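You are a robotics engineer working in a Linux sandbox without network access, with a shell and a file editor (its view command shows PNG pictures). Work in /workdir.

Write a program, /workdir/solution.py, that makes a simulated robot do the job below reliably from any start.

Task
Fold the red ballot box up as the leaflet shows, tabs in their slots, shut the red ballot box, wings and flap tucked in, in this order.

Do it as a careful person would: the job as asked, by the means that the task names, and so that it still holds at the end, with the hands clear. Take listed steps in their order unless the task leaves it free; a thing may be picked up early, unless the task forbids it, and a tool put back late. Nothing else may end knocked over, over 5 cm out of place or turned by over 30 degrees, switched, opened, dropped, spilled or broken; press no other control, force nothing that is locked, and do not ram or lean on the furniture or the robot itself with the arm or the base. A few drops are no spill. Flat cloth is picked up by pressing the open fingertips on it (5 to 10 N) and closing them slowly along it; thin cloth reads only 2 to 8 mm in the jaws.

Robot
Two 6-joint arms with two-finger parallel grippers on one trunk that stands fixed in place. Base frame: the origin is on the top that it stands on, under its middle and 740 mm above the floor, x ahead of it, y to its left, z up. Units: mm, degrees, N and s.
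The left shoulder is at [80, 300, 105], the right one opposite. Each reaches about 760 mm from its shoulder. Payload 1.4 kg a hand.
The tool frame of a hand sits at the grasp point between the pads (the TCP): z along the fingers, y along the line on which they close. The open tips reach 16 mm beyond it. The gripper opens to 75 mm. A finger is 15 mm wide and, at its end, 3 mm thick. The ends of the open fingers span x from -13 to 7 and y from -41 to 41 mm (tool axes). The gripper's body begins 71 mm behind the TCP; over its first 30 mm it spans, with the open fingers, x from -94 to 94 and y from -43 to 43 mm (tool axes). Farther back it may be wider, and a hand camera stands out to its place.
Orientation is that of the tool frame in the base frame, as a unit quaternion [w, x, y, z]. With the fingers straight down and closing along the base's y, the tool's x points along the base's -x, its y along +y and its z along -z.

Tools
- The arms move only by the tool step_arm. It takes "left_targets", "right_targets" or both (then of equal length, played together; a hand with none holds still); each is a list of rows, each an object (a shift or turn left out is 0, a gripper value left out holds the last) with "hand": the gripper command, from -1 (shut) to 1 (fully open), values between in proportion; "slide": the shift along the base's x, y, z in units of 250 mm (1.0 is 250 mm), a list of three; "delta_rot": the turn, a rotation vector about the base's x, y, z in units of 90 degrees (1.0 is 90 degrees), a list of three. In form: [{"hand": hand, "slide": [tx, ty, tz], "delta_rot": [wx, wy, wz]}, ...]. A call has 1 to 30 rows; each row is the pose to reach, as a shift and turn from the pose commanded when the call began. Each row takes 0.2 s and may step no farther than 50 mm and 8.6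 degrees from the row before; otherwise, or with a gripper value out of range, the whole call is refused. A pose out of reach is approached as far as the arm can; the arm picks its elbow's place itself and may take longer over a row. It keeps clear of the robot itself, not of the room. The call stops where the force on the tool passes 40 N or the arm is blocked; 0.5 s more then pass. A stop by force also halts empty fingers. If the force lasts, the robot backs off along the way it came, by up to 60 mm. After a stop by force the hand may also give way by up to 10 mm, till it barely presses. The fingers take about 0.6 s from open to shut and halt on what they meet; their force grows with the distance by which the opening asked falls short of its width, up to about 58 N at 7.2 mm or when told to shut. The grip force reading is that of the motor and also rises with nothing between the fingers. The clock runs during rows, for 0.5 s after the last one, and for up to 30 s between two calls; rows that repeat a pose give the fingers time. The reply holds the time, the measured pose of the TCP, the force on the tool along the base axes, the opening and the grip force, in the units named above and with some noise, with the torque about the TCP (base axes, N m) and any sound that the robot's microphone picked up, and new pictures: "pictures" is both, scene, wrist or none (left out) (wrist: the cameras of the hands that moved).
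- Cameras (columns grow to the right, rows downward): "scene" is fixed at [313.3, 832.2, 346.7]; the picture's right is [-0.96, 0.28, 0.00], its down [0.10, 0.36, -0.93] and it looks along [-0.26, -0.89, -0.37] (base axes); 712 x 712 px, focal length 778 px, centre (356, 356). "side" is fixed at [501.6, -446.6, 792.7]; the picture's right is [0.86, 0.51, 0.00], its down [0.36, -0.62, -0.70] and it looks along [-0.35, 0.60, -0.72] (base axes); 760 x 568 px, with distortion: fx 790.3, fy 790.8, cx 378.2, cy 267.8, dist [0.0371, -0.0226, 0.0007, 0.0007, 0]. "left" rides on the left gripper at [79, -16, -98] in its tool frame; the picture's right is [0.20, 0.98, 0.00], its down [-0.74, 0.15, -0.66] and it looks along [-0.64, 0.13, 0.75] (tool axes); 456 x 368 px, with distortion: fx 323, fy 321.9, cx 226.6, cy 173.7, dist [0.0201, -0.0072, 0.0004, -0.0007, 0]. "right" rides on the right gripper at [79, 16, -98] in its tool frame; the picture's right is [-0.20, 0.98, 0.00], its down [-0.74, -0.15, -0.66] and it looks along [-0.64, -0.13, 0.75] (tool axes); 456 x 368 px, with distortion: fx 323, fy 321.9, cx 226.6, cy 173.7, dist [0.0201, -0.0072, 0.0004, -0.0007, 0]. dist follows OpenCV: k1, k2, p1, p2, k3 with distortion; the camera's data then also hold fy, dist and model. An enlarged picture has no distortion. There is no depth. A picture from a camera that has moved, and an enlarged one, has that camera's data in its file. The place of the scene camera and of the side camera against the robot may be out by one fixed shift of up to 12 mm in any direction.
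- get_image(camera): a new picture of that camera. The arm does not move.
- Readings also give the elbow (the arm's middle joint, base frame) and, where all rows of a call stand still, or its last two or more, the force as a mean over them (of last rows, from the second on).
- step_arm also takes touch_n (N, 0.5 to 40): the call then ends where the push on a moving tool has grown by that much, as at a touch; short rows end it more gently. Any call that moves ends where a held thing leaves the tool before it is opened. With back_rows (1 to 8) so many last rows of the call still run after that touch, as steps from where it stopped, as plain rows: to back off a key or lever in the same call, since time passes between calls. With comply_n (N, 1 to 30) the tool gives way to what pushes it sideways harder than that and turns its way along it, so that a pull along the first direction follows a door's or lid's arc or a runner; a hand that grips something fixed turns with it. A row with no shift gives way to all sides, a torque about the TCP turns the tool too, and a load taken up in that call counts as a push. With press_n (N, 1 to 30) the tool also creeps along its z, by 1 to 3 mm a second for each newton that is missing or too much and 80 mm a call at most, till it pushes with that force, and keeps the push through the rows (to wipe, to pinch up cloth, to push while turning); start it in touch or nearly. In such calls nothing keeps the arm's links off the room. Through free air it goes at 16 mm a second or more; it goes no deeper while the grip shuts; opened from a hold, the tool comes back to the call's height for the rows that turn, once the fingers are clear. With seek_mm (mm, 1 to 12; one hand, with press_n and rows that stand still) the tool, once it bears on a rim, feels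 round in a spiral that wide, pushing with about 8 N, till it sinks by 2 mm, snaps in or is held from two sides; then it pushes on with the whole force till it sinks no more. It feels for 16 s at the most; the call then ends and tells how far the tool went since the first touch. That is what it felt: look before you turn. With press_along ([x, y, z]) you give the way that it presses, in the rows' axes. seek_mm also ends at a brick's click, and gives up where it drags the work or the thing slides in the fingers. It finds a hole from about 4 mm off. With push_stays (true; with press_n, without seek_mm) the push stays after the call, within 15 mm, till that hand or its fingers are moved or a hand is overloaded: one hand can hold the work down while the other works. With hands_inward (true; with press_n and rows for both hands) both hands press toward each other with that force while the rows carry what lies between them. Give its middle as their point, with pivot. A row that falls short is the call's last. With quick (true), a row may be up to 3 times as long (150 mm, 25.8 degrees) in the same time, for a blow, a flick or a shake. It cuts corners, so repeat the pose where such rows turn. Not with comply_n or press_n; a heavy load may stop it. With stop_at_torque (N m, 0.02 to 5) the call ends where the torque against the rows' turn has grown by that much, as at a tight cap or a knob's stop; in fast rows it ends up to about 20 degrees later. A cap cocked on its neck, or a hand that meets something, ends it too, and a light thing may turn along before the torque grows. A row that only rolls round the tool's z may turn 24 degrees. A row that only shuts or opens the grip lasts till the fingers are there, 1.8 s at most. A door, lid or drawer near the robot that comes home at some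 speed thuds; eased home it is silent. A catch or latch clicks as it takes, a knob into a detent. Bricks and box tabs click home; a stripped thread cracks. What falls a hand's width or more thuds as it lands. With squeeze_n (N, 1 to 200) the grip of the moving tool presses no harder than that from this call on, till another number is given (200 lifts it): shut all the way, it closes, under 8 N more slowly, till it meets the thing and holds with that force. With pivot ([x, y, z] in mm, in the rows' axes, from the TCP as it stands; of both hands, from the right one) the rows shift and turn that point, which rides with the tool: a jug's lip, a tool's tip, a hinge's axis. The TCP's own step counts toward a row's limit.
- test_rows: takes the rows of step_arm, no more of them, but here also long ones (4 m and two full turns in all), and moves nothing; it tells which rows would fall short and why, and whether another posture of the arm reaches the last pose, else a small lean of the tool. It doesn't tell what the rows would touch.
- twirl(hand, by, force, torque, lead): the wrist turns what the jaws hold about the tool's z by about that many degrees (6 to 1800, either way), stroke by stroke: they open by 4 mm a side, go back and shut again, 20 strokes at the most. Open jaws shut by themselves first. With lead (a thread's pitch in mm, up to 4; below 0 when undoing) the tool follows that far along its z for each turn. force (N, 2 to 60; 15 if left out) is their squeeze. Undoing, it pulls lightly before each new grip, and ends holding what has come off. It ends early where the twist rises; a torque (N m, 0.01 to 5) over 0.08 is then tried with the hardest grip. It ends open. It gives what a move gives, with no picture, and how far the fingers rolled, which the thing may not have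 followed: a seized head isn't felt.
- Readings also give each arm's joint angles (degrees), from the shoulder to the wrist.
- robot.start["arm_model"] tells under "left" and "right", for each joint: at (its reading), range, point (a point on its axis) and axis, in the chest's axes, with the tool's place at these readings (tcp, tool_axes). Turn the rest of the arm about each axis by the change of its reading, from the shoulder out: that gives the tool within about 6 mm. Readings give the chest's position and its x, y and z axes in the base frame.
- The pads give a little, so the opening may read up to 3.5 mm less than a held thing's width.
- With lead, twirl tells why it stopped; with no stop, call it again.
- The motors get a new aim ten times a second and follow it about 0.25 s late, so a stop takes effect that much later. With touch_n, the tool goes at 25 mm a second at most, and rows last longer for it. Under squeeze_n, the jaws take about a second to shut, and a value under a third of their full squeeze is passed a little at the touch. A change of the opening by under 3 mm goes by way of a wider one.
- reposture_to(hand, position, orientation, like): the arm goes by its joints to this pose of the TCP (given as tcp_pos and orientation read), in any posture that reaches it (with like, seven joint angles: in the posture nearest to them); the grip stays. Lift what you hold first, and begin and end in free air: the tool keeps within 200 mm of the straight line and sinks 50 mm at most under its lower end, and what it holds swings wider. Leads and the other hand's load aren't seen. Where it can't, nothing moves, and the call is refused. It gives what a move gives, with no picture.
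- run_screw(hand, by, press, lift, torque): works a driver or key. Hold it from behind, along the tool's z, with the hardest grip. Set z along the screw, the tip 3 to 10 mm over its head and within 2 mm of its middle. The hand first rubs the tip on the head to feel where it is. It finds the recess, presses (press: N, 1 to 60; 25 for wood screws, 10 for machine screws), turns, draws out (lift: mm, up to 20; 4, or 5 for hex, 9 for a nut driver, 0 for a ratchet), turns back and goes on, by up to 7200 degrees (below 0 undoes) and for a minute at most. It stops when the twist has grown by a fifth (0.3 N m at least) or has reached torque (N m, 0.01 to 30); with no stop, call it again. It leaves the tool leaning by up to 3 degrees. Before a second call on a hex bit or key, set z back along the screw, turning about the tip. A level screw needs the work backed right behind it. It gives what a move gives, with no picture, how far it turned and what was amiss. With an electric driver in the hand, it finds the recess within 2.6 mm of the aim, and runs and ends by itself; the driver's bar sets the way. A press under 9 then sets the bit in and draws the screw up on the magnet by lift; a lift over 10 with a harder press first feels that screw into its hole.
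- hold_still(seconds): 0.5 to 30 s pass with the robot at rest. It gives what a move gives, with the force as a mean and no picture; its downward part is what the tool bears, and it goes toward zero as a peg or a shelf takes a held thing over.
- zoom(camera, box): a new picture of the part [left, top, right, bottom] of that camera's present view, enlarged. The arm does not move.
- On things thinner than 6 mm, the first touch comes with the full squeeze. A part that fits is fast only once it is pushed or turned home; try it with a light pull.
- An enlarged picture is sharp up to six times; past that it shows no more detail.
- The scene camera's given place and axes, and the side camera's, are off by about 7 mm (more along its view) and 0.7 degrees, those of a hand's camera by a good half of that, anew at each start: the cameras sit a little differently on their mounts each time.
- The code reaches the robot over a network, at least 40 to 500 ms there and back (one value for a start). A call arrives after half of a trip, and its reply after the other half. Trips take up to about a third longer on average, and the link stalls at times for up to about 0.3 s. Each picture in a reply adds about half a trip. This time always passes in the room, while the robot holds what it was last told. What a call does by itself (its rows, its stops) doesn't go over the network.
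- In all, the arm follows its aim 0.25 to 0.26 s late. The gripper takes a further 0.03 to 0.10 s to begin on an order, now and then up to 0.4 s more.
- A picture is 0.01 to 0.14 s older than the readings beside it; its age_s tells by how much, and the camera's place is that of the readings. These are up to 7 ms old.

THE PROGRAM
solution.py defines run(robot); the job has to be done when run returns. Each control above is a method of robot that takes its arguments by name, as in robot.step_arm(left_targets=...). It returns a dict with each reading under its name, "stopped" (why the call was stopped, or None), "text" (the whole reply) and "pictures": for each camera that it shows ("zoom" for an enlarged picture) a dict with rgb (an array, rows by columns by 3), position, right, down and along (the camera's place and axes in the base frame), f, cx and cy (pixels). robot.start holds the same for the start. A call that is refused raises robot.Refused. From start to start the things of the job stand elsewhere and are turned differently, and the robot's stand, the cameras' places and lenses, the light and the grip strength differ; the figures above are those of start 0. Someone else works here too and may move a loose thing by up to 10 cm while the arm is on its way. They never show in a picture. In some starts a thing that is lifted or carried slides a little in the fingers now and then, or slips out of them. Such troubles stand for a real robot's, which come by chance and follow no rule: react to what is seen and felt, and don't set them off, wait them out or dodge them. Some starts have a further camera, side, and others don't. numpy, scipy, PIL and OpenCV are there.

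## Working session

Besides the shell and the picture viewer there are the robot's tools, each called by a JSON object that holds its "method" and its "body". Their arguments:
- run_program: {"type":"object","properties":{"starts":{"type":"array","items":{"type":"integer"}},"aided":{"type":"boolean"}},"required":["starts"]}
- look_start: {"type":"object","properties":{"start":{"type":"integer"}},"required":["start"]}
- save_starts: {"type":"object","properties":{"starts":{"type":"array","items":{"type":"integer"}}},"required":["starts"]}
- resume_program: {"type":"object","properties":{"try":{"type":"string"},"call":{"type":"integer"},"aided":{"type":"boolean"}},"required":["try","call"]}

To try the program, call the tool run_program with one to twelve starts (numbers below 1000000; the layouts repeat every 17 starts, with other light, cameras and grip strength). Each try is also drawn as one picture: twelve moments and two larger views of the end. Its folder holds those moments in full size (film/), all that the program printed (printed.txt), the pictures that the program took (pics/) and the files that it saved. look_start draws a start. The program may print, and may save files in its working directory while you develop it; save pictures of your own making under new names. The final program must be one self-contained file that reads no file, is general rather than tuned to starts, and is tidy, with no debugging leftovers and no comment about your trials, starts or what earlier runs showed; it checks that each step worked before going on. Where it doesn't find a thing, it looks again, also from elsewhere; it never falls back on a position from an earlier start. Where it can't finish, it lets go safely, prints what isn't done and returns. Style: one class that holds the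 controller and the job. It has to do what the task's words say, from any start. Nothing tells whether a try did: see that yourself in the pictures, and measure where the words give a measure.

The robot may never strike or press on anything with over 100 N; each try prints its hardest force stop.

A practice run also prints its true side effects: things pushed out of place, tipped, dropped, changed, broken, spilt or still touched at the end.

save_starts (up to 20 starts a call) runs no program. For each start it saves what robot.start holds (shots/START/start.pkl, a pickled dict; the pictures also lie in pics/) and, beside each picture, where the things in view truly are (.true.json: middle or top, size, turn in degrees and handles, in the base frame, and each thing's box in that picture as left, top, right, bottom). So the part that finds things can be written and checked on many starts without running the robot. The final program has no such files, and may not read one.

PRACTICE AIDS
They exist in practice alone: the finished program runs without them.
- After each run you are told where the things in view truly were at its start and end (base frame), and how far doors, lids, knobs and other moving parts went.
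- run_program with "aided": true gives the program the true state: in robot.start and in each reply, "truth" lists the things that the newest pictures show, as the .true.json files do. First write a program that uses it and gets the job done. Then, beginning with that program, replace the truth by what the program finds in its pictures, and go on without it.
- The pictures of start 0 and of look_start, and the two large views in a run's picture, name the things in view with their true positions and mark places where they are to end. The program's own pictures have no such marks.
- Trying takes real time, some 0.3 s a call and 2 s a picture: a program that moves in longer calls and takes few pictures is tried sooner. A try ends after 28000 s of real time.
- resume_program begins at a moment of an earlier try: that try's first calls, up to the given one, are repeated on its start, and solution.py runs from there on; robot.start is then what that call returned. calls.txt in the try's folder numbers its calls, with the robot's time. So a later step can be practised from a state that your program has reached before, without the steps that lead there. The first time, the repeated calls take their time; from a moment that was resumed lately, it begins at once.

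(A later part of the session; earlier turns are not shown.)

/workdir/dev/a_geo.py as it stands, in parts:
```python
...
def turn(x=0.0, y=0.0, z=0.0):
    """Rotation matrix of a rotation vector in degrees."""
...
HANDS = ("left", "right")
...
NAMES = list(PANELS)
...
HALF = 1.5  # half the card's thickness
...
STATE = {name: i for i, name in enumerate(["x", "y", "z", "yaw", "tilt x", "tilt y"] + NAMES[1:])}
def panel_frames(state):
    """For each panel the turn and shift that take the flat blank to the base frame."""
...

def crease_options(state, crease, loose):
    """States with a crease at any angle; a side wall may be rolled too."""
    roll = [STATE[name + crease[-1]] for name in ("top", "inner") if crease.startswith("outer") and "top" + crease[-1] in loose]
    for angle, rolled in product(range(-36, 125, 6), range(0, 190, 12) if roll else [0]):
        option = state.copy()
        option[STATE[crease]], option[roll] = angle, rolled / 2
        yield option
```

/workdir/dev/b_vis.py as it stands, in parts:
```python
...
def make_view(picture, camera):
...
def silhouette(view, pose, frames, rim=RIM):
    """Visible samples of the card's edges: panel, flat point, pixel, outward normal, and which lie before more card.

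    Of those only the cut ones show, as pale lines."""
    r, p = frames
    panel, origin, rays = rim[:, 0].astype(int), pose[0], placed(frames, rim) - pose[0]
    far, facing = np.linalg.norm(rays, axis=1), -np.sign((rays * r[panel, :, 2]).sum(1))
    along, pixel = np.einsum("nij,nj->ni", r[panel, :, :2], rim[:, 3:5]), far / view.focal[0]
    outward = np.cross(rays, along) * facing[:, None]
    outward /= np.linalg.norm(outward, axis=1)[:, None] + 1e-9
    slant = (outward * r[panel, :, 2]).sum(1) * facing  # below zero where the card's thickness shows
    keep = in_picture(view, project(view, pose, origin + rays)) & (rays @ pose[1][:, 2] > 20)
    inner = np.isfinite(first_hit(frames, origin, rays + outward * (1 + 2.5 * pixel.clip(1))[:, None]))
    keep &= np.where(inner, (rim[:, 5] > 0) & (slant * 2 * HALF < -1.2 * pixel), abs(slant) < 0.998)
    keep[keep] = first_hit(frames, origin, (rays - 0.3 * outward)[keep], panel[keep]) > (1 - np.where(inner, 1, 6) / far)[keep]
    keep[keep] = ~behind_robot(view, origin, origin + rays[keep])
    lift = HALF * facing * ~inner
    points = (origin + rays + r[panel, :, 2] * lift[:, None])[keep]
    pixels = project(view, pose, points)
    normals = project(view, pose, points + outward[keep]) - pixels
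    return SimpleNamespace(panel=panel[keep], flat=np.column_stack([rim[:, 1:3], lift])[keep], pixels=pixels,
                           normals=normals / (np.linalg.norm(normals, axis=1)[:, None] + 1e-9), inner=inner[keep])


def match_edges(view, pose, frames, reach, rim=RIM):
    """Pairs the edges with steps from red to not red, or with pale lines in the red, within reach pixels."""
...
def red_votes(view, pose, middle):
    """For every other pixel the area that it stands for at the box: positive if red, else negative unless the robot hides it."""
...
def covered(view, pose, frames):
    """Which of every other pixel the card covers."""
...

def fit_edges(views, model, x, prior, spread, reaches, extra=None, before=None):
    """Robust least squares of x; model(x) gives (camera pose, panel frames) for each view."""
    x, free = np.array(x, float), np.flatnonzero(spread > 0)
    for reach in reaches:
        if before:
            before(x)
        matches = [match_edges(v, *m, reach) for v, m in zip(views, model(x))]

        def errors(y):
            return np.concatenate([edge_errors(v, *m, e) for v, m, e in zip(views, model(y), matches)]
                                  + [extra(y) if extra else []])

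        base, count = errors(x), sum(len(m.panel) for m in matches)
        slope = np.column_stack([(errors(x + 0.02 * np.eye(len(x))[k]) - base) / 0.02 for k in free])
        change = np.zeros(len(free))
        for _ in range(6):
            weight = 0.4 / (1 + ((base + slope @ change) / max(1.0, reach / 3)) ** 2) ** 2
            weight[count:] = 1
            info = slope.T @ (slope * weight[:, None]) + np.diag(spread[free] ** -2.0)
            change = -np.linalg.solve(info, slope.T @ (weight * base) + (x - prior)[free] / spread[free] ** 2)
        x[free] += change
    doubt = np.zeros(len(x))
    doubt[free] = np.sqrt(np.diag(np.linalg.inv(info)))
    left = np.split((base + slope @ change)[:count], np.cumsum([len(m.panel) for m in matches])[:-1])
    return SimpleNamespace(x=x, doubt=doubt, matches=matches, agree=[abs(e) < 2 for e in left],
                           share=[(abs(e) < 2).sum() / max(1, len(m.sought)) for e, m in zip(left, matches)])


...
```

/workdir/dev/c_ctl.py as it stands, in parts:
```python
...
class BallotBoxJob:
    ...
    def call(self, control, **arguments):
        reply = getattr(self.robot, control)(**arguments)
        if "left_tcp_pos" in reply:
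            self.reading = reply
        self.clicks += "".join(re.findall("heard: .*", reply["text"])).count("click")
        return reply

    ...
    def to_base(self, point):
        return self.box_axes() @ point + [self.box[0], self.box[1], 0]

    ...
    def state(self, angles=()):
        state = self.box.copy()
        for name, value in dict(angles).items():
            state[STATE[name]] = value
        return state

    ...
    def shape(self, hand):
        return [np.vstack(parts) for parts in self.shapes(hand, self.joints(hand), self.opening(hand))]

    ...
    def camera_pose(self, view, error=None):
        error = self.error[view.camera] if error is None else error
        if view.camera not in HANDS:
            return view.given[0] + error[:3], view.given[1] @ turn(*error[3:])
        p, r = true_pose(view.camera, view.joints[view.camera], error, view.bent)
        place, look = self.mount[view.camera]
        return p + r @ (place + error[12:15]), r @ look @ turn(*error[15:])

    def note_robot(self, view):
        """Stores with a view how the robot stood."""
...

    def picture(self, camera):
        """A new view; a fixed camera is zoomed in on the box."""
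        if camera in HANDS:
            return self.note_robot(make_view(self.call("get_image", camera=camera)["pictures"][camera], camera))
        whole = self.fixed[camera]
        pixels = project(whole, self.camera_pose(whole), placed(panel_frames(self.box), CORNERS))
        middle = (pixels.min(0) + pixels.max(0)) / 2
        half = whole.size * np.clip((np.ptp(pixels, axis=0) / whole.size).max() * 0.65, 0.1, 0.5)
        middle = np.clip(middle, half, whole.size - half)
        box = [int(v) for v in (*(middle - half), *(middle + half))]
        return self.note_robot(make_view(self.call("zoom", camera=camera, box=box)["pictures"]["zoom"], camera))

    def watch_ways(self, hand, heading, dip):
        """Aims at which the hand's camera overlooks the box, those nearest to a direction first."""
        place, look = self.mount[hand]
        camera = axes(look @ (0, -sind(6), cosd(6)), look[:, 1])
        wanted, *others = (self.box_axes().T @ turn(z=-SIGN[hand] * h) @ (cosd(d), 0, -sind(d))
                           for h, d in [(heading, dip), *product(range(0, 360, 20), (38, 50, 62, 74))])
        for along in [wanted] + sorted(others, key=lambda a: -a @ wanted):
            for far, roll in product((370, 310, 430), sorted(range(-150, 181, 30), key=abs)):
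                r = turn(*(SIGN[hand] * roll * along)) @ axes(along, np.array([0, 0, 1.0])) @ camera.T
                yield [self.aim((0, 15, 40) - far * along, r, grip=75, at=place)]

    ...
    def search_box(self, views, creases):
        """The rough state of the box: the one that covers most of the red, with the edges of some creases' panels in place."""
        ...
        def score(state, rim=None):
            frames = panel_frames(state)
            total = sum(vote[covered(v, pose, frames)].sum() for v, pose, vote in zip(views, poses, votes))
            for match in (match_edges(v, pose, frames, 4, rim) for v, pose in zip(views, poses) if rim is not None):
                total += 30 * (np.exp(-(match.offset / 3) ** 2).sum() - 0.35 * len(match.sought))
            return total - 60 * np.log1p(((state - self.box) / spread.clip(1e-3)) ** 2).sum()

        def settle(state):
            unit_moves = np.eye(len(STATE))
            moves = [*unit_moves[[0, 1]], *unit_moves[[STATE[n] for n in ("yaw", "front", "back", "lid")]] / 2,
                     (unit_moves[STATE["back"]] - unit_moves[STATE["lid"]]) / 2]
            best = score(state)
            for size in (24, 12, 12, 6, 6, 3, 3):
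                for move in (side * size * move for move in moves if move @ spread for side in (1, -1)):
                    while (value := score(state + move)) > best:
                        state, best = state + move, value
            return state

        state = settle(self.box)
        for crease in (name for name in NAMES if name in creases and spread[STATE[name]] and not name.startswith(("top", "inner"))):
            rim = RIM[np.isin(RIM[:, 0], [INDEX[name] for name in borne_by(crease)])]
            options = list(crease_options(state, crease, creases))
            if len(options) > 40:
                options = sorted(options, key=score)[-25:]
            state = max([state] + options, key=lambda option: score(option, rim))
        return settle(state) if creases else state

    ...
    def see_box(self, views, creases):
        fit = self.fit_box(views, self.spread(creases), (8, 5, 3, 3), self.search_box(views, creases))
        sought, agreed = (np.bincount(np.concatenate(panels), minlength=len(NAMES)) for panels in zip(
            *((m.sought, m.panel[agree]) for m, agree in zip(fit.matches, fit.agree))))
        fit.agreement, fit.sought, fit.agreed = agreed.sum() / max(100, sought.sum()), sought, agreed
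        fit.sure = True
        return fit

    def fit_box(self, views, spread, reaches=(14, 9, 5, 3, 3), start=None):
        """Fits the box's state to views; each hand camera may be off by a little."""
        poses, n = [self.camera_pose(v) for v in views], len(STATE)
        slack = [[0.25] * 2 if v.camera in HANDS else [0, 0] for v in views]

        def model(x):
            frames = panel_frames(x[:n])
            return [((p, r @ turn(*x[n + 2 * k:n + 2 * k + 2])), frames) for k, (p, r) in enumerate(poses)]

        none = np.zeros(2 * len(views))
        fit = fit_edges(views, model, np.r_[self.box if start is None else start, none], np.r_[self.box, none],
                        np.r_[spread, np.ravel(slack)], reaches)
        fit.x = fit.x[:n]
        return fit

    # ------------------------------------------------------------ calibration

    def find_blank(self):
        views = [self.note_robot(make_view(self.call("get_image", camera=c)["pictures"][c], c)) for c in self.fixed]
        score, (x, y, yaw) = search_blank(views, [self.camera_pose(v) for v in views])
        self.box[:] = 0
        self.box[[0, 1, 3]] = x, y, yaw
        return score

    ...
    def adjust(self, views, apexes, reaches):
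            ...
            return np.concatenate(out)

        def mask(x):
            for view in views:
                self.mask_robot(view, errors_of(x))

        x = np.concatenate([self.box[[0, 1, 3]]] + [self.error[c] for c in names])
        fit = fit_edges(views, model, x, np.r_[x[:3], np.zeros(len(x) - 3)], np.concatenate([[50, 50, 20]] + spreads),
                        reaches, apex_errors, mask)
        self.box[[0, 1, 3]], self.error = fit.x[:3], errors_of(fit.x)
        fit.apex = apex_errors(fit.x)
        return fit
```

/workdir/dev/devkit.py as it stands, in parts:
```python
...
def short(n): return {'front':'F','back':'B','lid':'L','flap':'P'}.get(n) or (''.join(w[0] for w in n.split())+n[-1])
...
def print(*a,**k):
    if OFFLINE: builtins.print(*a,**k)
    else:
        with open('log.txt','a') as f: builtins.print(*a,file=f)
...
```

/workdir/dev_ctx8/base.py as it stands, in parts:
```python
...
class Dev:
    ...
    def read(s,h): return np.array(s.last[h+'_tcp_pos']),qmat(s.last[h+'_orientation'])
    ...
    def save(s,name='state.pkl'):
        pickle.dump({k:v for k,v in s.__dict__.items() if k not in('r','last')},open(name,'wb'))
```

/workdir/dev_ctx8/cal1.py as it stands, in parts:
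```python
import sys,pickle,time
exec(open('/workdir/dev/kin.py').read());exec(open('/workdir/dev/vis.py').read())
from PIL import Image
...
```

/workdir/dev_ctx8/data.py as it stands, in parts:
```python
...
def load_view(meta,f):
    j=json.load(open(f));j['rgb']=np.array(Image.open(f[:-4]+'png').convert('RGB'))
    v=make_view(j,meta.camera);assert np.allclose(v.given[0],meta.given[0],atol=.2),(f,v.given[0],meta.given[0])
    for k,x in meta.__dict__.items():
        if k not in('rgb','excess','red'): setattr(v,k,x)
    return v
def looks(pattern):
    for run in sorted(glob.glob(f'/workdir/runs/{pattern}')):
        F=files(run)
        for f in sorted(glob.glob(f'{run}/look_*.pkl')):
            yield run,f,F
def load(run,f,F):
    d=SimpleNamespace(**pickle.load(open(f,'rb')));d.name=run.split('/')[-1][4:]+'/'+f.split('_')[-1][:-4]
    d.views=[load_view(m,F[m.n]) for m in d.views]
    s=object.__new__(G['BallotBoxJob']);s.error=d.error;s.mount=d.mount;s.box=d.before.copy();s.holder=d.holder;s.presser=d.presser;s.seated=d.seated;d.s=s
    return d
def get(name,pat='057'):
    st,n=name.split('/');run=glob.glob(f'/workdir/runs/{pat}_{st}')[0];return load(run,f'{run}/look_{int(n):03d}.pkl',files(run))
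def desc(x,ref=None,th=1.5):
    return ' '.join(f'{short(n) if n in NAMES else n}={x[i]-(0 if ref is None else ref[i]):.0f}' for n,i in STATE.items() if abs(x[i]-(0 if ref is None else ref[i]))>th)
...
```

View /workdir/pics/m.png

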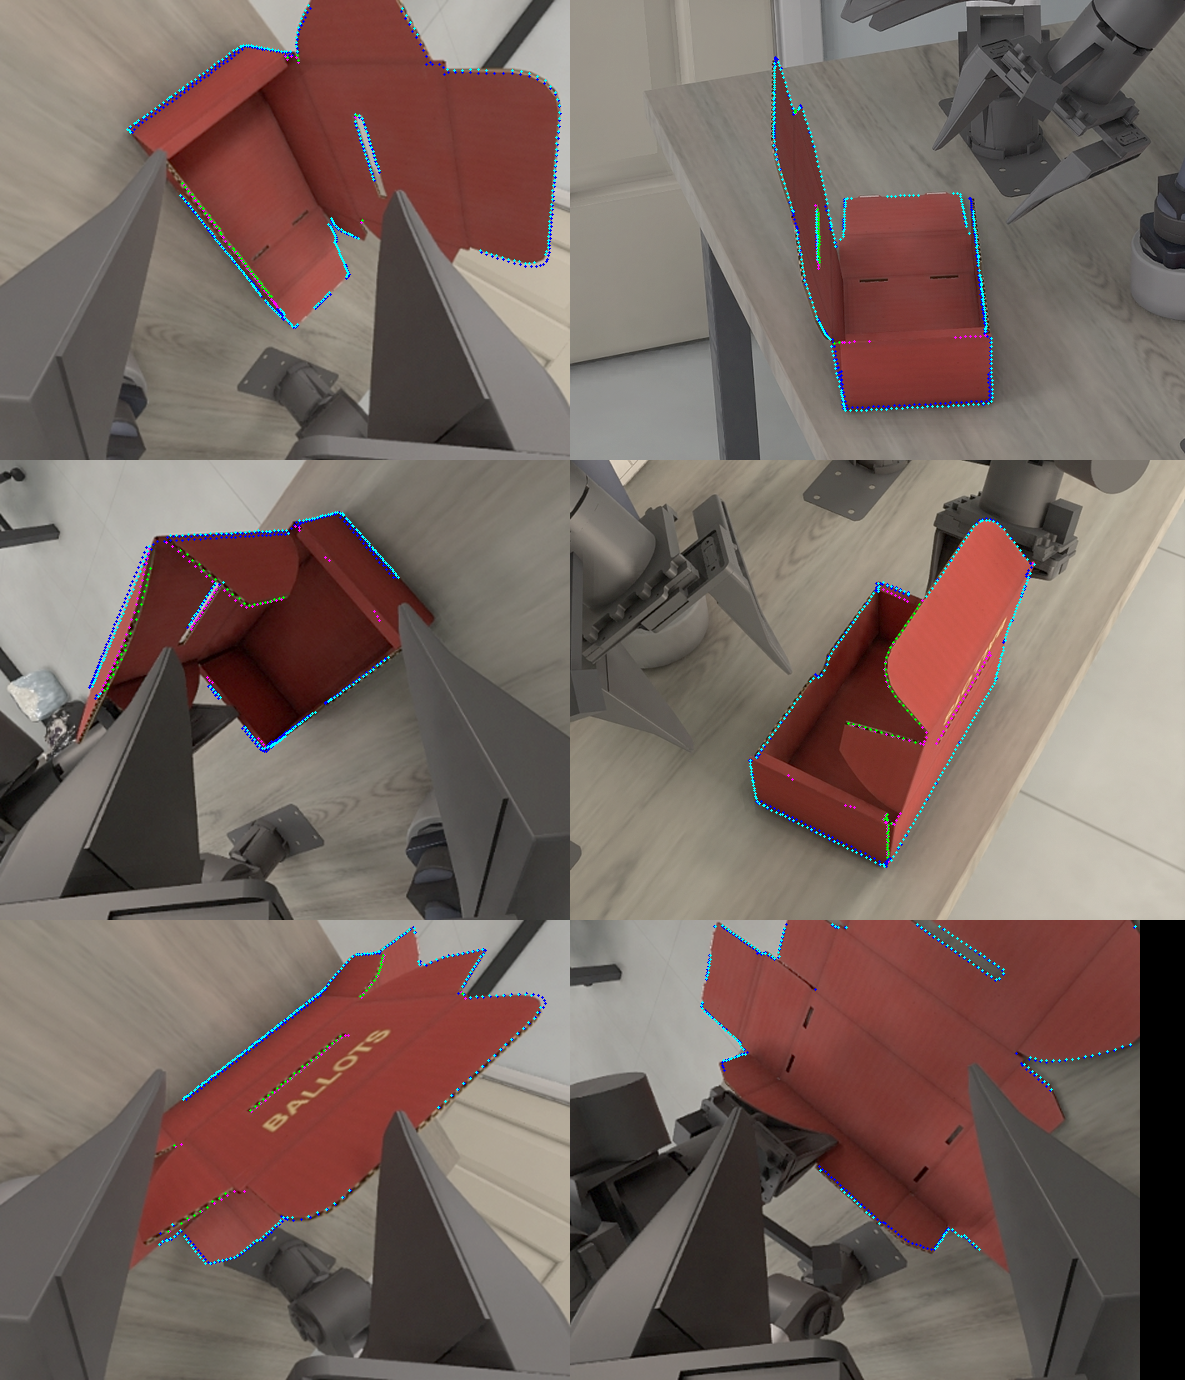

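```bash
cd /workdir && python3 - <<'EOF'
p='dev/a_geo.py';s=open(p).read()
a=s.index('def crease_options(')
s=s[:a]+'''def crease_options(state, crease, loose):
    """States with a crease at any angle at which it can rest; a side wall may be curled, or caught upright."""
    roll = [STATE[name + crease[-1]] for name in ("top", "inner") if crease.startswith("outer") and "top" + crease[-1] in loose]
    rests = [*product(range(0, 70, 7), range(0, 131, 13)), (90, 180)] if roll else product(range(-42, 115, 5), [0])
    for angle, rolled in rests:
        option = state.copy()
        option[STATE[crease]], option[roll] = angle, rolled / 2
        yield option
'''
open(p,'w').write(s)
p='dev/c_ctl.py';s=open(p).read()
s=s.replace('''            frames = panel_frames(state)
            total = sum(''','''            if state[STATE["back"]] + state[STATE["lid"]] > 183:
                return -np.inf
            frames = panel_frames(state)
            total = sum(''')
s=s.replace('''            options = list(crease_options(state, crease, creases))
            if len(options) > 40:
                options = sorted(options, key=score)[-25:]
''','''            options = sorted(crease_options(state, crease, creases), key=score)[-32:]
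''')
open(p,'w').write(s)
EOF
./mk; export OMP_NUM_THREADS=1 OPENBLAS_NUM_THREADS=1; python3 /tmp/t5.py '057_start*' h | grep -v '| *|' | cut -c1-150;python3 /tmp/t5.py '057_start*' s | grep -v '| *|' | grep -v '| y=[-23]*(...) |' | cut -c1-150
```

```text
0/066 [] 0s ag0.94 | B=-5(1.4) L=6(3.4) be-=-4(4.0) | 
0/123 ['F'] 1s ag0.95 | x=2(0.7) | 
0/135 [] 0s ag0.98 | y=-3(1.0) B=-4(1.5) L=4(2.9) | 
0/172 ['B', 'F'] 1s ag0.95 | y=2(0.5) F=-6(0.6) t+=-3(2.9) | 
0/187 [] 0s ag0.98 | y=4(0.8) | 
0/195 [] 0s ag0.95 | y=3(0.4) | 
0/241 ['be+'] 0s ag0.95 | x=2(1.4) L=-3(1.2) | 
0/256 ['o+'] 0s ag0.94 | t+=3(2.4) | 
0/267 ['B'] 1s ag0.91 | x=2(1.3) be+=3(0.8) | 
0/293 ['o+', 't+', 'i+'] 0s ag0.86 | x=2(1.5) y=2(0.8) P=4(1.1) | F:8/25
0/306 [] 0s ag0.89 | y=2(0.3) | fe+:3/8
0/319 [] 0s ag0.91 | x=2(1.3) y=2(0.7) | o+:5/12
0/335 ['fe-'] 0s ag0.96 | y=2(0.8) fe-=3(1.1) | 
0/354 ['be-'] 0s ag0.90 | x=2(1.3) y=3(0.7) be-=3(0.9) | 
0/370 ['o-'] 0s ag0.92 | x=3(1.3) y=3(0.7) t-=3(2.3) | 
0/394 ['o-', 't-', 'i-'] 0s ag0.93 | x=2(1.3) y=2(0.7) P=3(1.2) | 
0/413 ['w-'] 0s ag0.93 | x=3(1.3) L=-3(1.0) P=3(1.1) | 
0/427 [] 0s ag0.84 | x=2(0.8) y=4(0.4) | 
0/440 [] 0s ag0.88 | x=2(1.4) L=-3(1.1) P=4(1.0) | 
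0/474 ['w+'] 0s ag0.83 | y=2(0.9) | 
0/484 [] 0s ag0.81 | y=4(0.4) | 
0/511 ['P'] 0s ag0.85 | B=-3(0.5) L=5(0.7) | be+:2/9
0/524 ['L'] 0s ag0.67 | P=3(1.1) w-=-3(3.0) | B:0/35
0/550 ['L', 'P'] 0s ag0.71 | L=-8(0.8) | P:8/45
0/556 ['L'] 1s ag0.85 | L=-9(0.5) P=3(0.6) | 
10/068 [] 0s ag0.88 | x=3(0.9) | 
10/083 [] 0s ag0.96 | x=3(0.6) | 
10/098 [] 0s ag0.96 | x=2(0.6) | 
10/122 ['F'] 0s ag0.96 | x=2(0.7) | 
10/136 [] 0s ag0.98 | x=-2(1.7) B=-4(2.6) L=4(3.7) | 
10/164 [] 0s ag0.97 | L=3(2.7) | 
10/215 [] 0s ag0.97 | y=-4(0.9) P=3(1.3) | 
10/223 [] 0s ag0.95 | x=3(0.6) | 
10/238 [] 0s ag0.97 | y=-2(0.8) | 
10/255 ['fe-'] 0s ag0.99 | x=-2(1.4) | 
10/273 ['be-'] 0s ag0.95 | y=-2(0.7) | 
10/289 ['o-'] 0s ag0.98 | y=-2(0.7) t-=4(2.2) | 
10/300 ['B'] 1s ag0.91 | y=-3(0.7) | 
10/311 ['B'] 1s ag0.91 | y=-2(0.7) | 
14/068 [] 0s ag0.89 | x=2(1.3) | 
14/138 [] 0s ag0.97 | L=3(5.5) | 
14/172 ['B', 'F'] 1s ag0.79 | be+=23(5.8) be-=23(5.5) | be+:3/26 be-:9/44
14/186 [] 0s ag0.89 | yaw=-1(0.3) be+=-8(4.5) | 
14/195 [] 0s ag0.95 | be+=-3(3.6) | 
14/207 [] 0s ag0.93 | y=3(0.8) | 
14/223 ['fe+'] 0s ag0.97 | y=2(0.8) | 
14/230 ['be+'] 0s ag0.93 | be+=-5(4.2) | 
14/243 [] 0s ag0.99 | y=2(0.8) be+=-3(3.6) | 
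14/260 ['be+'] 0s ag0.90 | y=4(0.8) o-=-3(1.6) | 
14/275 ['o+'] 0s ag0.95 | y=3(0.8) o+=-3(1.1) t+=5(2.5) o-=-3(1.7) | 
14/286 ['B'] 0s ag0.89 | y=3(0.8) | 
14/308 ['o+', 't+', 'i+'] 0s ag0.83 | y=2(0.9) | 
14/320 [] 0s ag0.90 | o-=-3(1.2) | 
14/350 ['fe-'] 0s ag0.92 | be-=-3(2.2) | 
14/385 ['o-'] 0s ag0.94 | t-=3(2.5) | 
14/436 [] 0s ag0.83 | y=2(0.4) | 
14/449 [] 0s ag0.92 | P=3(1.1) | 
14/504 ['P'] 0s ag0.76 | L=4(0.9) | be+:1/9 fe-:2/10
14/518 ['L'] 0s ag0.49 | x=-11(2.6) y=2(1.2) B=-9(1.8) L=8(1.8) P=3(1.1) w-=-4(3.0) | F:0/11 B:5/54 be+:0/13
14/543 ['L', 'P'] 0s ag0.65 | x=2(1.6) L=-6(0.7) | F:15/39 P:12/44 w-:1/8
14/549 ['L'] 1s ag0.84 | L=-9(0.5) | 
3/100 [] 0s ag0.94 | x=-2(0.6) | w-:3/8
3/115 [] 0s ag0.94 | x=-2(0.6) | 
3/130 [] 0s ag0.95 | x=-3(0.6) | 
3/145 [] 0s ag0.94 | x=-2(0.6) | 
3/149 ['F'] 1s ag0.94 | x=-2(0.6) | 
3/164 [] 0s ag0.94 | x=-2(0.6) | 
3/179 [] 0s ag0.94 | x=-3(0.6) be+=-3(5.4) | 
3/194 [] 0s ag0.93 | x=-2(0.6) | 
3/224 [] 0s ag0.94 | x=-2(0.6) | 
3/228 ['F'] 1s ag0.94 | x=-2(0.6) | 
3/258 [] 0s ag0.94 | x=-2(0.6) | 
3/290 [] 0s ag0.95 | x=-2(0.6) | 
3/307 [] 0s ag0.94 | x=-2(0.6) | 
3/334 ['F'] 0s ag0.95 | x=-2(0.6) | 
3/349 [] 0s ag0.96 | x=-3(1.8) B=-7(3.4) L=4(4.0) | 
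3/385 ['B', 'F'] 1s ag0.88 | F=-4(0.6) be-=-7(4.9) | F:24/60
3/400 [] 0s ag0.99 | P=3(1.8) | 
9/149 [] 0s ag0.97 | x=-2(1.7) | 
9/187 ['B', 'F'] 1s ag0.96 | F=-9(0.5) fe-=4(0.8) | 
9/202 [] 0s ag0.99 | x=-2(1.7) y=-2(0.8) P=3(1.6) | 
9/275 ['o-'] 0s ag0.97 | o-=-3(1.2) t-=4(2.4) | 
9/286 ['B'] 0s ag0.92 | be-=3(0.9) | 
9/313 ['o-', 't-', 'i-'] 1s ag0.86 | fe-=5(3.0) t-=-181(22.5) | B:3/8 fe-:1/17 i-:0/23
117 x=1.8 y=1.5 yaw=0.3 F=1.3 B=1.5 L=2.3 P=1.2 fe+=0.6 be+=2.6 o+=0.7 t+=0.9 w+=0.6 fe-=0.9 be-=2.5 o-=0.9 t-=16.7 w-=0.8
0/135 [] 0s ag0.85 | x=2(0.3) y=-5(0.3) B=-4(0.5) L=3(0.8) | 
0/172 ['B', 'F'] 1s ag0.94 | t+=-3(2.8) | 
0/511 ['P'] 1s ag0.75 | B=-3(0.3) L=5(0.5) | be+:1/10 fe-:3/22
0/524 ['L'] 1s ag0.58 | w-=-3(3.0) | fe-:0/14
0/550 ['L', 'P'] 1s ag0.65 | L=-12(1.5) P=3(2.5) | P:1/9 fe-:1/16
0/556 ['L'] 1s ag0.70 | L=-3(0.1) | P:0/43 be+:0/8 i+:2/13 w+:0/22 fe-:3/18 be-:0/12
10/164 [] 0s ag0.85 | x=-2(0.3) | 
10/215 [] 0s ag0.79 | t+=3(2.0) | 
10/238 [] 0s ag0.82 | x=-2(0.2) | 
10/255 ['fe-'] 0s ag0.85 | x=-2(0.2) | 
10/273 ['be-'] 0s ag0.90 | x=-2(0.2) t+=3(2.0) | 
10/289 ['o-'] 1s ag0.89 | t+=3(2.0) | 
10/300 ['B'] 1s ag0.80 | x=-2(0.1) | 
10/311 ['B'] 1s ag0.79 | t+=4(2.0) | 
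10/320 ['B'] 1s ag0.80 | x=-2(0.1) t+=4(2.0) | 
14/172 ['B', 'F'] 1s ag0.57 | y=3(0.4) B=-19(0.9) L=28(1.2) P=-5(1.7) be+=32(1.2) be-=23(4.4) w-=5(1.5) | F:23/147 L:36/108 w+:0/37 be-:18/60
14/195 [] 0s ag0.90 | t-=3(2.1) | 
14/223 ['fe+'] 0s ag0.84 | fe+=3(1.1) | 
14/260 ['be+'] 0s ag0.81 | be+=3(0.8) | fe+:15/34 be+:21/49 w+:5/12
14/275 ['o+'] 1s ag0.83 | be+=3(0.8) | be+:20/49
14/320 [] 0s ag0.89 | t-=3(2.2) | B:8/18
14/333 [] 0s ag0.83 | t-=3(2.1) | B:3/10 o+:11/33
14/424 ['w-'] 0s ag0.70 | L=3(0.5) | B:6/20 fe-:0/11 be-:0/16
14/436 [] 0s ag0.74 | x=-2(0.1) | fe+:1/8 o-:52/117
14/488 [] 0s ag0.73 | L=3(0.8) | fe-:0/11 t-:3/16
14/504 ['P'] 1s ag0.70 | L=3(0.7) | fe-:2/24 be-:0/13
14/518 ['L'] 1s ag0.59 | y=3(0.2) w+=-3(1.6) w-=-4(3.0) | B:8/59 fe-:1/14 o-:17/52
14/543 ['L', 'P'] 1s ag0.74 | F=3(0.4) L=-6(0.6) P=-5(25.0) | fe-:0/12 w-:4/9
14/549 ['L'] 1s ag0.69 | F=3(0.3) L=-7(0.2) | P:1/49 w+:9/31 fe-:0/13 be-:0/12
3/349 [] 0s ag0.95 | fe-=-3(1.4) | B:2/9
3/385 ['B', 'F'] 1s ag0.89 | F=-8(0.4) | 
9/149 [] 0s ag0.92 | w-=3(0.7) | B:1/10
9/187 ['B', 'F'] 1s ag0.89 | F=-9(0.4) fe-=4(0.8) | 
9/224 [] 0s ag0.93 | t+=3(2.2) t-=3(2.1) | 
9/260 ['be-'] 1s ag0.90 | t+=3(2.2) | 
9/275 ['o-'] 1s ag0.87 | y=-2(0.3) t+=3(2.2) | 
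9/313 ['o-', 't-', 'i-'] 1s ag0.81 | fe-=5(3.0) t-=-175(16.7) | B:3/29 fe-:1/20 i-:2/36
117 x=0.7 y=1.2 yaw=0.2 F=1.3 B=1.9 L=3.1 P=1.2 fe+=0.8 be+=3.0 o+=0.6 t+=1.0 w+=0.8 fe-=0.9 be-=2.3 o-=0.7 t-=16.2 w-=0.9
```

```bash
cd /workdir && python3 - <<'EOF'
p='dev/b_vis.py';s=open(p).read()
s=s.replace("lift = HALF * facing * ~inner","lift = HALF * facing * ~inner * np.where(rim[:, 5] > 0, 1, np.sign(slant))  # the card's thickness is red at a crease")
open(p,'w').write(s)
EOF
./mk; cat > /tmp/t7.py <<'EOF'
import sys;sys.path.insert(0,'/workdir/dev')
from data import *
ims=[]
for n in sys.argv[1:]:
    n,c=n.split(':');d=get(n);views=[v for v in d.views if v.camera not in(d.holder,d.presser,'side') or v.camera==c];f=d.s.see_box(views,d.creases)
    print(n,'true',desc(d.true),'\n  fit',desc(f.x),np.round(f.share,2).tolist(),'front' in d.fresh)
    k=[v.camera for v in views].index(c);v=views[k];pose=d.s.camera_pose(v);fr=panel_frames(f.x)
    e=silhouette(v,pose,fr);m=f.matches[k];lo=(e.pixels.min(0)-12).clip(0).astype(int);hi=np.minimum(e.pixels.max(0)+12,v.size).astype(int);sc=min(640/(hi-lo)[0],520/(hi-lo)[1])
    im=cv2.resize((255*(v.rgb[lo[1]:hi[1],lo[0]:hi[0]]/255.)**.7).astype(np.uint8),None,fx=sc,fy=sc,interpolation=cv2.INTER_CUBIC)[:520,:640].copy()
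    for u,i in zip(e.pixels,e.inner): cv2.circle(im,tuple(np.round((u-lo+.5)*sc-.5).astype(int).tolist()),1,(255,0,255) if i else (0,0,255),-1)
    for u,i in zip(m.pixels[f.agree[k]],m.inner[f.agree[k]]): cv2.circle(im,tuple(np.round((u-lo+.5)*sc-.5).astype(int).tolist()),1,(0,255,0) if i else (0,255,255),-1)
    ims.append(np.pad(im,((0,520-im.shape[0]),(0,640-im.shape[1]),(0,0))))
rows=[np.hstack(ims[i:i+2]) for i in range(0,len(ims),2)];w=max(r.shape[1] for r in rows)
Image.fromarray(np.vstack([np.pad(r,((0,0),(0,w-r.shape[1]),(0,0))) for r in rows])).save('/workdir/pics/m.png')
EOF
python3 /tmp/t7.py start0/556:right start0/550:scene start14/172:scene start9/187:scene
```

```text
start0/556 true x=236 y=2 yaw=-88 F=90 B=90 L=92 P=87 fe+=90 be+=90 o+=90 t+=78 i+=101 w+=89 fe-=90 be-=90 o-=90 t-=95 i-=85 w-=88 
  fit x=235 yaw=-88 F=90 B=90 L=92 P=87 fe+=90 be+=90 o+=90 t+=78 i+=101 w+=89 fe-=90 be-=90 o-=90 t-=95 i-=85 w-=88 [0.93, 0.92, 0.49] True
start0/550 true x=236 y=2 yaw=-88 F=90 B=90 L=92 P=87 fe+=90 be+=90 o+=90 t+=78 i+=101 w+=89 fe-=90 be-=90 o-=90 t-=95 i-=85 w-=88 
  fit x=235 y=3 yaw=-88 F=91 B=91 L=89 P=105 fe+=90 be+=90 o+=90 t+=78 i+=101 w+=88 fe-=90 be-=90 o-=90 t-=95 i-=85 w-=89 [0.94, 0.54] True
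start14/172 true x=197 y=94 yaw=-166 F=61 B=86 L=-16 be+=-36 be-=-36 
  fit x=197 y=96 yaw=-167 F=55 B=66 L=12 P=-4 be+=-3 t+=2 fe-=3 be-=-13 w-=4 [0.62, 0.54, 0.57] True
start9/187 true x=199 y=-102 yaw=-15 F=60 B=82 L=-6 be+=-12 be-=-12 
  fit x=199 y=-103 yaw=-16 F=51 B=82 L=-5 be+=-12 fe-=3 be-=-12 [0.94, 0.94, 0.91] True
```

View /workdir/pics/m.png

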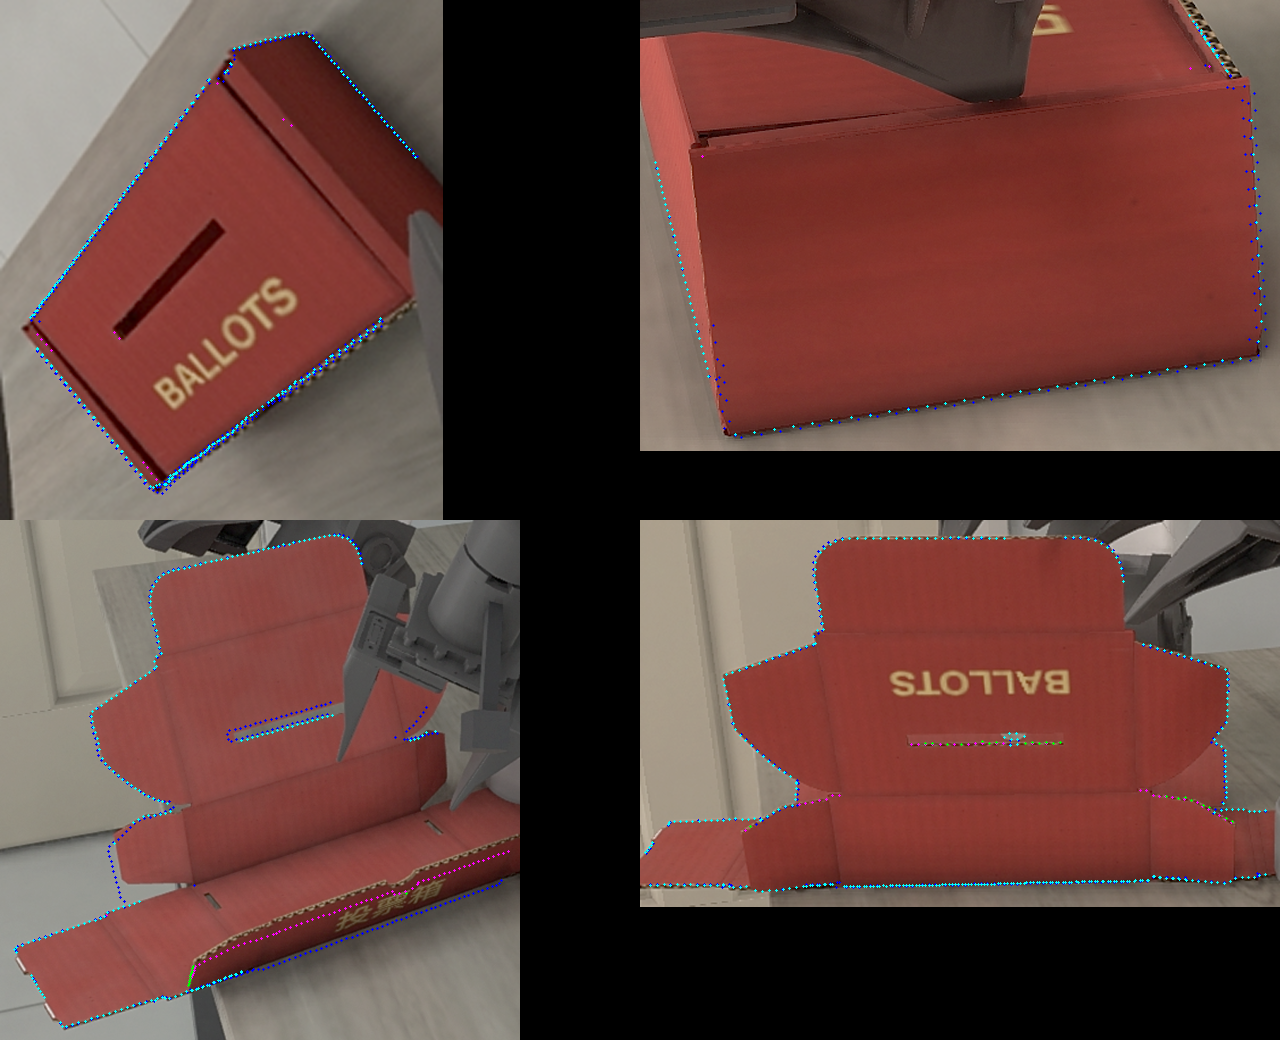

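```bash
cd /workdir && cat > /tmp/t8.py <<'EOF'
import sys;sys.path.insert(0,'/workdir/dev')
from data import *
ims=[]
for n in sys.argv[1:]:
    n,c=n.split(':');d=get(n);print(n,'tilt',d.tilt,desc(d.true))
    v=[v for v in d.views if v.camera==c][0];pose=d.s.camera_pose(v);fr=panel_frames(d.true)
    e=silhouette(v,pose,fr);m=match_edges(v,pose,fr,2);lo=(e.pixels.min(0)-12).clip(0).astype(int);hi=np.minimum(e.pixels.max(0)+12,v.size).astype(int);sc=min(600/(hi-lo)[0],440/(hi-lo)[1])
    im=cv2.resize((255*(v.rgb[lo[1]:hi[1],lo[0]:hi[0]]/255.)**.7).astype(np.uint8),None,fx=sc,fy=sc,interpolation=cv2.INTER_CUBIC)[:440,:600].copy()
    for u,i in zip(e.pixels,e.inner): cv2.circle(im,tuple(np.round((u-lo+.5)*sc-.5).astype(int).tolist()),1,(255,0,255) if i else (0,255,255),-1)
    ims.append(np.pad(im,((0,440-im.shape[0]),(0,600-im.shape[1]),(0,0))))
rows=[np.hstack(ims[i:i+2]) for i in range(0,len(ims),2)];w=max(r.shape[1] for r in rows)
Image.fromarray(np.vstack([np.pad(r,((0,0),(0,w-r.shape[1]),(0,0))) for r in rows])).save('/workdir/pics/m.png')
EOF
python3 /tmp/t8.py start14/172:scene start14/172:right start9/187:right start9/187:side; ./lg 057 9 180 204 200 | cut -c1-220 | tail -12
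```

```text
start14/172 tilt 0 x=197 y=94 yaw=-166 F=61 B=86 L=-16 be+=-36 be-=-36
start14/172 tilt 0 x=197 y=94 yaw=-166 F=61 B=86 L=-16 be+=-36 be-=-36
start9/187 tilt 0 x=199 y=-102 yaw=-15 F=60 B=82 L=-6 be+=-12 be-=-12
start9/187 tilt 0 x=199 y=-102 yaw=-15 F=60 B=82 L=-6 be+=-12 be-=-12
look#187  [202,-104,2] -15/0 F=60 B=82 L=-6 be+=-12 be-=-12
STEP the front ear is not folded in ['front ear-'] t 341.9 real 324
 lack[-1,-1,-3]off[0,0,0]#189 R[1,-75,27]f[-0,1,1]g44 [202,-104,2] -15/0 
 lack[-0,-0,0]off[-0,-1,-3]#190 R[0,-76,24]f[2,1,2]g44 [202,-104,2] -15/0 
 lack[-1,-1,-4]off[0,0,0]#194 R[1,-55,28]f[-0,-0,3]g2 [241,-10,3] -105/1 B=78 L=-6 be+=-12 be-=-12
 lack[-1,-1,-4]off[-1,-1,-3]#195 R[1,-56,28]f[-2,-0,3]g2 [241,-10,3] -105/1 
 lack[-1,-1,-4]off[-2,-1,-7]#196 R[1,-56,28]f[-1,0,5]g2 [241,-10,2] -105/1 
look#202 R[-3,-56,28]f[-2,-0,6]g2 [241,-11,2] -105/0 
```

View /workdir/pics/m.png

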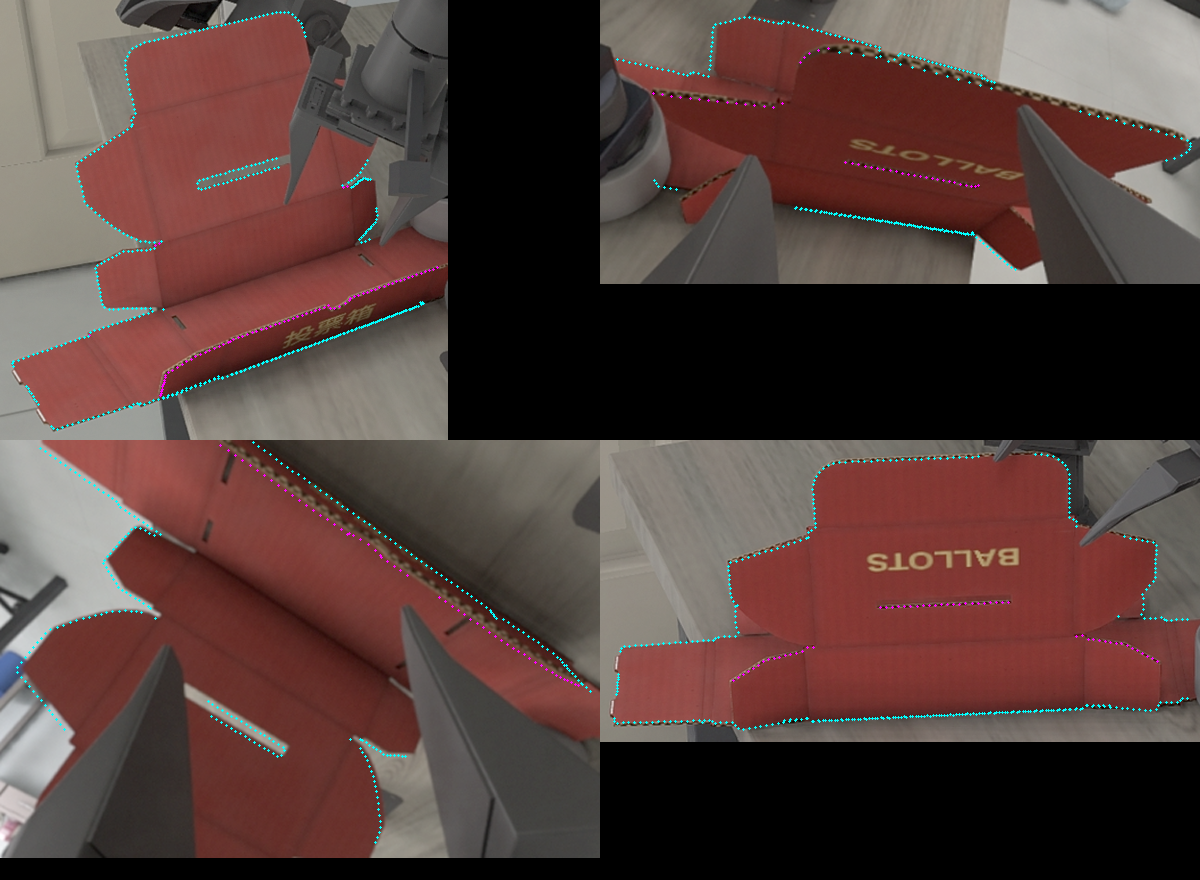

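```bash
cd /workdir && cat > /tmp/t9.py <<'EOF'
import sys;sys.path.insert(0,'/workdir/dev')
from data import *
d=get(sys.argv[1]);s=d.s;views=[v for v in d.views if v.camera not in(d.holder,d.presser,'side')]
poses=[s.camera_pose(v) for v in views];votes=[red_votes(v,p,s.to_base((0,0,30))) for v,p in zip(views,poses)]
def sc(x): return [int(vo[covered(v,p,panel_frames(x))].sum()) for v,p,vo in zip(views,poses,votes)]
x0=s.search_box(views,());x=s.search_box(views,d.creases)
for n,y in(('before',d.before),('true',d.true),('settle',x0),('search',x)): print(n,desc(y),sc(y),sum(sc(y)))
EOF
python3 /tmp/t9.py start14/172; python3 /tmp/t9.py start9/313
```

```text
before x=203 y=93 yaw=-166 F=66 B=85 L=-8 be+=-12 be-=-12 [50730, 34195, 65391] 150316
true x=197 y=94 yaw=-166 F=61 B=86 L=-16 be+=-36 be-=-36 [53450, 46975, 67531] 167956
settle x=194 y=93 yaw=-166 F=52 B=67 L=10 be+=-12 be-=-12 [52473, 45617, 66502] 164592
search x=194 y=93 yaw=-166 F=52 B=65 L=12 be+=-12 be-=-12 [52411, 46045, 66439] 164895
before x=240 y=-7 yaw=-106 F=90 B=83 L=-5 be+=-10 fe-=95 be-=90 o-=40 [55084, 68436, 28317] 151837
true x=238 y=-5 yaw=-105 F=90 B=83 L=-5 be+=-10 fe-=90 be-=90 o-=90 t-=71 i-=108 [66950, 68913, 29544] 165407
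settle x=240 y=-4 yaw=-106 F=87 B=83 L=-5 be+=-10 fe-=95 be-=90 o-=40 [54976, 70195, 28724] 153895
search x=237 y=-4 yaw=-106 F=90 B=83 L=-6 be+=-10 fe-=95 be-=90 o-=90 t-=90 i-=90 [66779, 70886, 29797] 167462
```

```bash
cd /workdir && python3 - <<'EOF'
p='dev/b_vis.py';s=open(p).read()
s=s.replace("def fit_edges(views, model, x, prior, spread, reaches, extra=None, before=None):","def fit_edges(views, model, x, prior, spread, reaches, trust=0.4, extra=None, before=None):")
s=s.replace("weight = 0.4 / (1 +","weight = trust / (1 +")
open(p,'w').write(s)
p='dev/c_ctl.py';s=open(p).read()
s=s.replace("reaches, apex_errors, mask)","reaches, extra=apex_errors, before=mask)")
a=s.index('    def picture(self');b=s.index('    def watch_ways(')
s=s[:a]+'''    def picture(self, camera):
        return self.note_robot(make_view(self.call("get_image", camera=camera)["pictures"][camera], camera))

'''+s[b:]
s=s.replace('''views = [self.note_robot(make_view(self.call("get_image", camera=c)["pictures"][c], c)) for c in self.fixed]''','views = [self.picture(camera) for camera in self.fixed]')
a=s.index('    def fit_box(');b=s.index('    # ------------------------------------------------------------ calibration')
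s=s[:a]+'''    def fit_box(self, views, creases, start):
        """Fits the box's state to the edges in views; each camera may be off by a little."""
        poses, n, spread = [self.camera_pose(v) for v in views], len(STATE), self.spread(creases)
        slack = np.ravel([np.repeat((1.0, 0.2) if v.camera in HANDS else (1.0, 0.05), 3) for v in views])

        def model(x):
            frames = panel_frames(x[:n])
            return [((p + e[:3], r @ turn(*e[3:])), frames) for (p, r), e in zip(poses, x[n:].reshape(-1, 6))]

        fit = fit_edges(views, model, np.r_[start, 0 * slack], np.r_[np.where(spread > 20, start, self.box), 0 * slack],
                        np.r_[spread, slack], (8, 5, 3, 3), 0.08)
        fit.x = fit.x[:n]
        return fit

'''+s[b:]
s=s.replace("self.fit_box(views, self.spread(creases), (8, 5, 3, 3), self.search_box(views, creases))","self.fit_box(views, creases, self.search_box(views, creases))")
a=s.index("            unit_moves = np.eye");b=s.index("            best = score(state)")
s=s[:a]+'''            moves = np.diag([1, 1] + [0.5] * (len(STATE) - 2))
            moves = [*moves[spread > 3], moves[STATE["back"]] - moves[STATE["lid"]]]
'''+s[b:]
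s=s.replace("for move in moves if move @ spread for side in (1, -1)","for move in moves for side in (1, -1)")
open(p,'w').write(s)
p='dev/data.py';s=open(p).read()
s=s.replace("    v=make_view(j,meta.camera);","""    if 'zoom' in f:
        k=785/j['f'];j['rgb']=cv2.resize(j['rgb'],None,fx=k,fy=k,interpolation=cv2.INTER_AREA);j['f']*=k;j['cx']*=k;j['cy']*=k
    v=make_view(j,meta.camera);""")
s=s.replace("if k not in('rgb','excess','red'): setattr","if k not in('rgb','excess','red','size','focal','centre'): setattr")
open(p,'w').write(s)
EOF
./mk; cat > /tmp/t5.py <<'EOF'
import sys;sys.path.insert(0,'/workdir/dev')
from data import *
from multiprocessing import Pool
cv2.setNumThreads(1)
mode=sys.argv[2] if len(sys.argv)>2 else 'x';TH=float(sys.argv[3]) if len(sys.argv)>3 else 1
def one(a):
    d=load(*a);s=d.s;views=[v for v in d.views if v.camera not in(d.holder,d.presser)]
    if 'h' in mode: views=[v for v in views if v.camera in HANDS]
    if 's' in mode: views=[v for v in views if v.camera!='side']
    t=time.time();f=s.see_box(views,d.creases);e=f.x-d.true;e[3]=(e[3]+180)%360-180
    for end in '+-':
        i,j=STATE['top'+end],STATE['inner'+end];e[i]+=e[j];e[j]=0
    bad=[short(NAMES[i])+f':{f.agreed[i]}/{f.sought[i]}' for i in range(len(NAMES)) if f.sought[i]>19 and f.agreed[i]<.35*f.sought[i] and i]
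    th=TH*np.r_[4,4,9,1.5,9,9,np.full(len(e)-6,4.)];th[STATE['back']]=2.5*TH
    return e,f"{d.name[5:]} {[short(c) for c in d.creases]} ag{f.agreement:.2f} | "+' '.join(f'{short(n) if n in NAMES else n}={e[i]:.0f}({f.doubt[i]:.1f})' for n,i in STATE.items() if abs(e[i])>th[i])+' | '+' '.join(bad),(abs(e)>th).any() or bad,f.agreement,time.time()-t
with Pool(2) as p: R=p.map(one,list(looks(sys.argv[1])))
for e,t,b,*_ in R:
    if b: print(t)
E=np.array([r[0] for r in R]);print(mode,len(R),' '.join(f'{short(n) if n in NAMES else n}={E[:,i].std():.1f}' for n,i in STATE.items() if E[:,i].std()),'agree',np.round(np.percentile([r[3] for r in R],[0,5,25,50]),2).tolist(),'time',np.percentile([r[4] for r in R],[50,100]))
EOF
export OMP_NUM_THREADS=1 OPENBLAS_NUM_THREADS=1; for m in x s h; do python3 /tmp/t5.py '057_start*' $m; done
```

```text
0/135 [] ag0.90 | B=-4(1.1) | 
0/511 ['P'] ag0.85 |  | fe-:9/30
10/068 [] ag0.86 |  | be-:17/52
14/172 ['B', 'F'] ag0.91 | be+=24(5.9) be-=4(1.7) | be+:12/38
14/424 ['w-'] ag0.86 | w-=15(5.9) | 
9/313 ['o-', 't-', 'i-'] ag0.91 | fe-=5(3.0) t-=-99(12.0) | 
x 117 x=0.5 y=1.0 yaw=0.1 F=0.5 B=0.6 L=0.9 P=0.6 fe+=0.5 be+=2.3 o+=0.5 t+=0.6 w+=0.5 fe-=0.7 be-=0.8 o-=0.5 t-=9.2 w-=1.5 agree [0.83, 0.86, 0.9, 0.92] time [0.7 2.8]
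0/135 [] ag0.89 | B=-4(1.2) | 
0/293 ['o+', 't+', 'i+'] ag0.88 |  | F:4/29
0/511 ['P'] ag0.88 |  | fe-:5/22
0/550 ['L', 'P'] ag0.82 | L=-7(1.3) P=-6(2.5) | P:11/54
10/068 [] ag0.84 |  | be-:18/52
10/136 [] ag0.93 | B=-3(1.2) | 
14/172 ['B', 'F'] ag0.86 | be+=24(5.8) be-=24(5.8) | be+:9/33 be-:13/69
14/543 ['L', 'P'] ag0.81 | P=-5(25.0) | 
3/385 ['B', 'F'] ag0.95 | be-=-7(5.3) | 
9/313 ['o-', 't-', 'i-'] ag0.92 | fe-=5(3.0) t-=-99(12.1) | 
s 117 x=0.7 y=1.1 yaw=0.2 F=0.5 B=0.7 L=1.1 P=0.9 fe+=0.6 be+=2.3 o+=0.4 t+=0.6 w+=0.5 fe-=0.7 be-=2.4 o-=0.4 t-=9.2 w-=0.6 agree [0.8, 0.84, 0.89, 0.92] time [0.4 1.8]
0/066 [] ag0.94 | B=-3(2.7) | 
0/135 [] ag0.94 | B=-3(3.1) | 
0/187 [] ag0.74 | B=3(1.9) | P:12/59
0/550 ['L', 'P'] ag0.78 | L=-7(1.5) | P:10/43
0/556 ['L'] ag0.93 | L=-9(1.0) | 
10/068 [] ag0.73 |  | be-:2/26
10/215 [] ag0.75 |  | w+:3/23
10/273 ['be-'] ag0.88 | be-=-14(3.7) | 
14/172 ['B', 'F'] ag0.80 | be+=24(5.9) be-=24(5.9) | be+:6/27 be-:7/41
14/186 [] ag0.94 | be+=-6(5.9) | 
14/260 ['be+'] ag0.87 | be+=-30(3.3) | 
14/518 ['L'] ag0.63 | x=-12(3.9) B=-10(3.3) L=10(3.3) | 
14/543 ['L', 'P'] ag0.91 | P=-5(25.0) | 
3/349 [] ag0.96 | B=-4(4.6) | 
3/385 ['B', 'F'] ag0.93 | F=-7(1.4) be-=-8(5.7) | 
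9/202 [] ag0.79 |  | P:12/60
9/313 ['o-', 't-', 'i-'] ag0.91 | fe-=5(3.0) t-=-100(12.4) | 
h 117 x=1.6 y=1.5 yaw=0.3 F=1.1 B=1.2 L=1.7 P=0.8 fe+=0.4 be+=3.6 o+=0.5 t+=0.7 w+=0.5 fe-=0.7 be-=2.7 o-=0.5 t-=9.2 w-=0.6 agree [0.63, 0.78, 0.91, 0.93] time [0.3 1.3]
```

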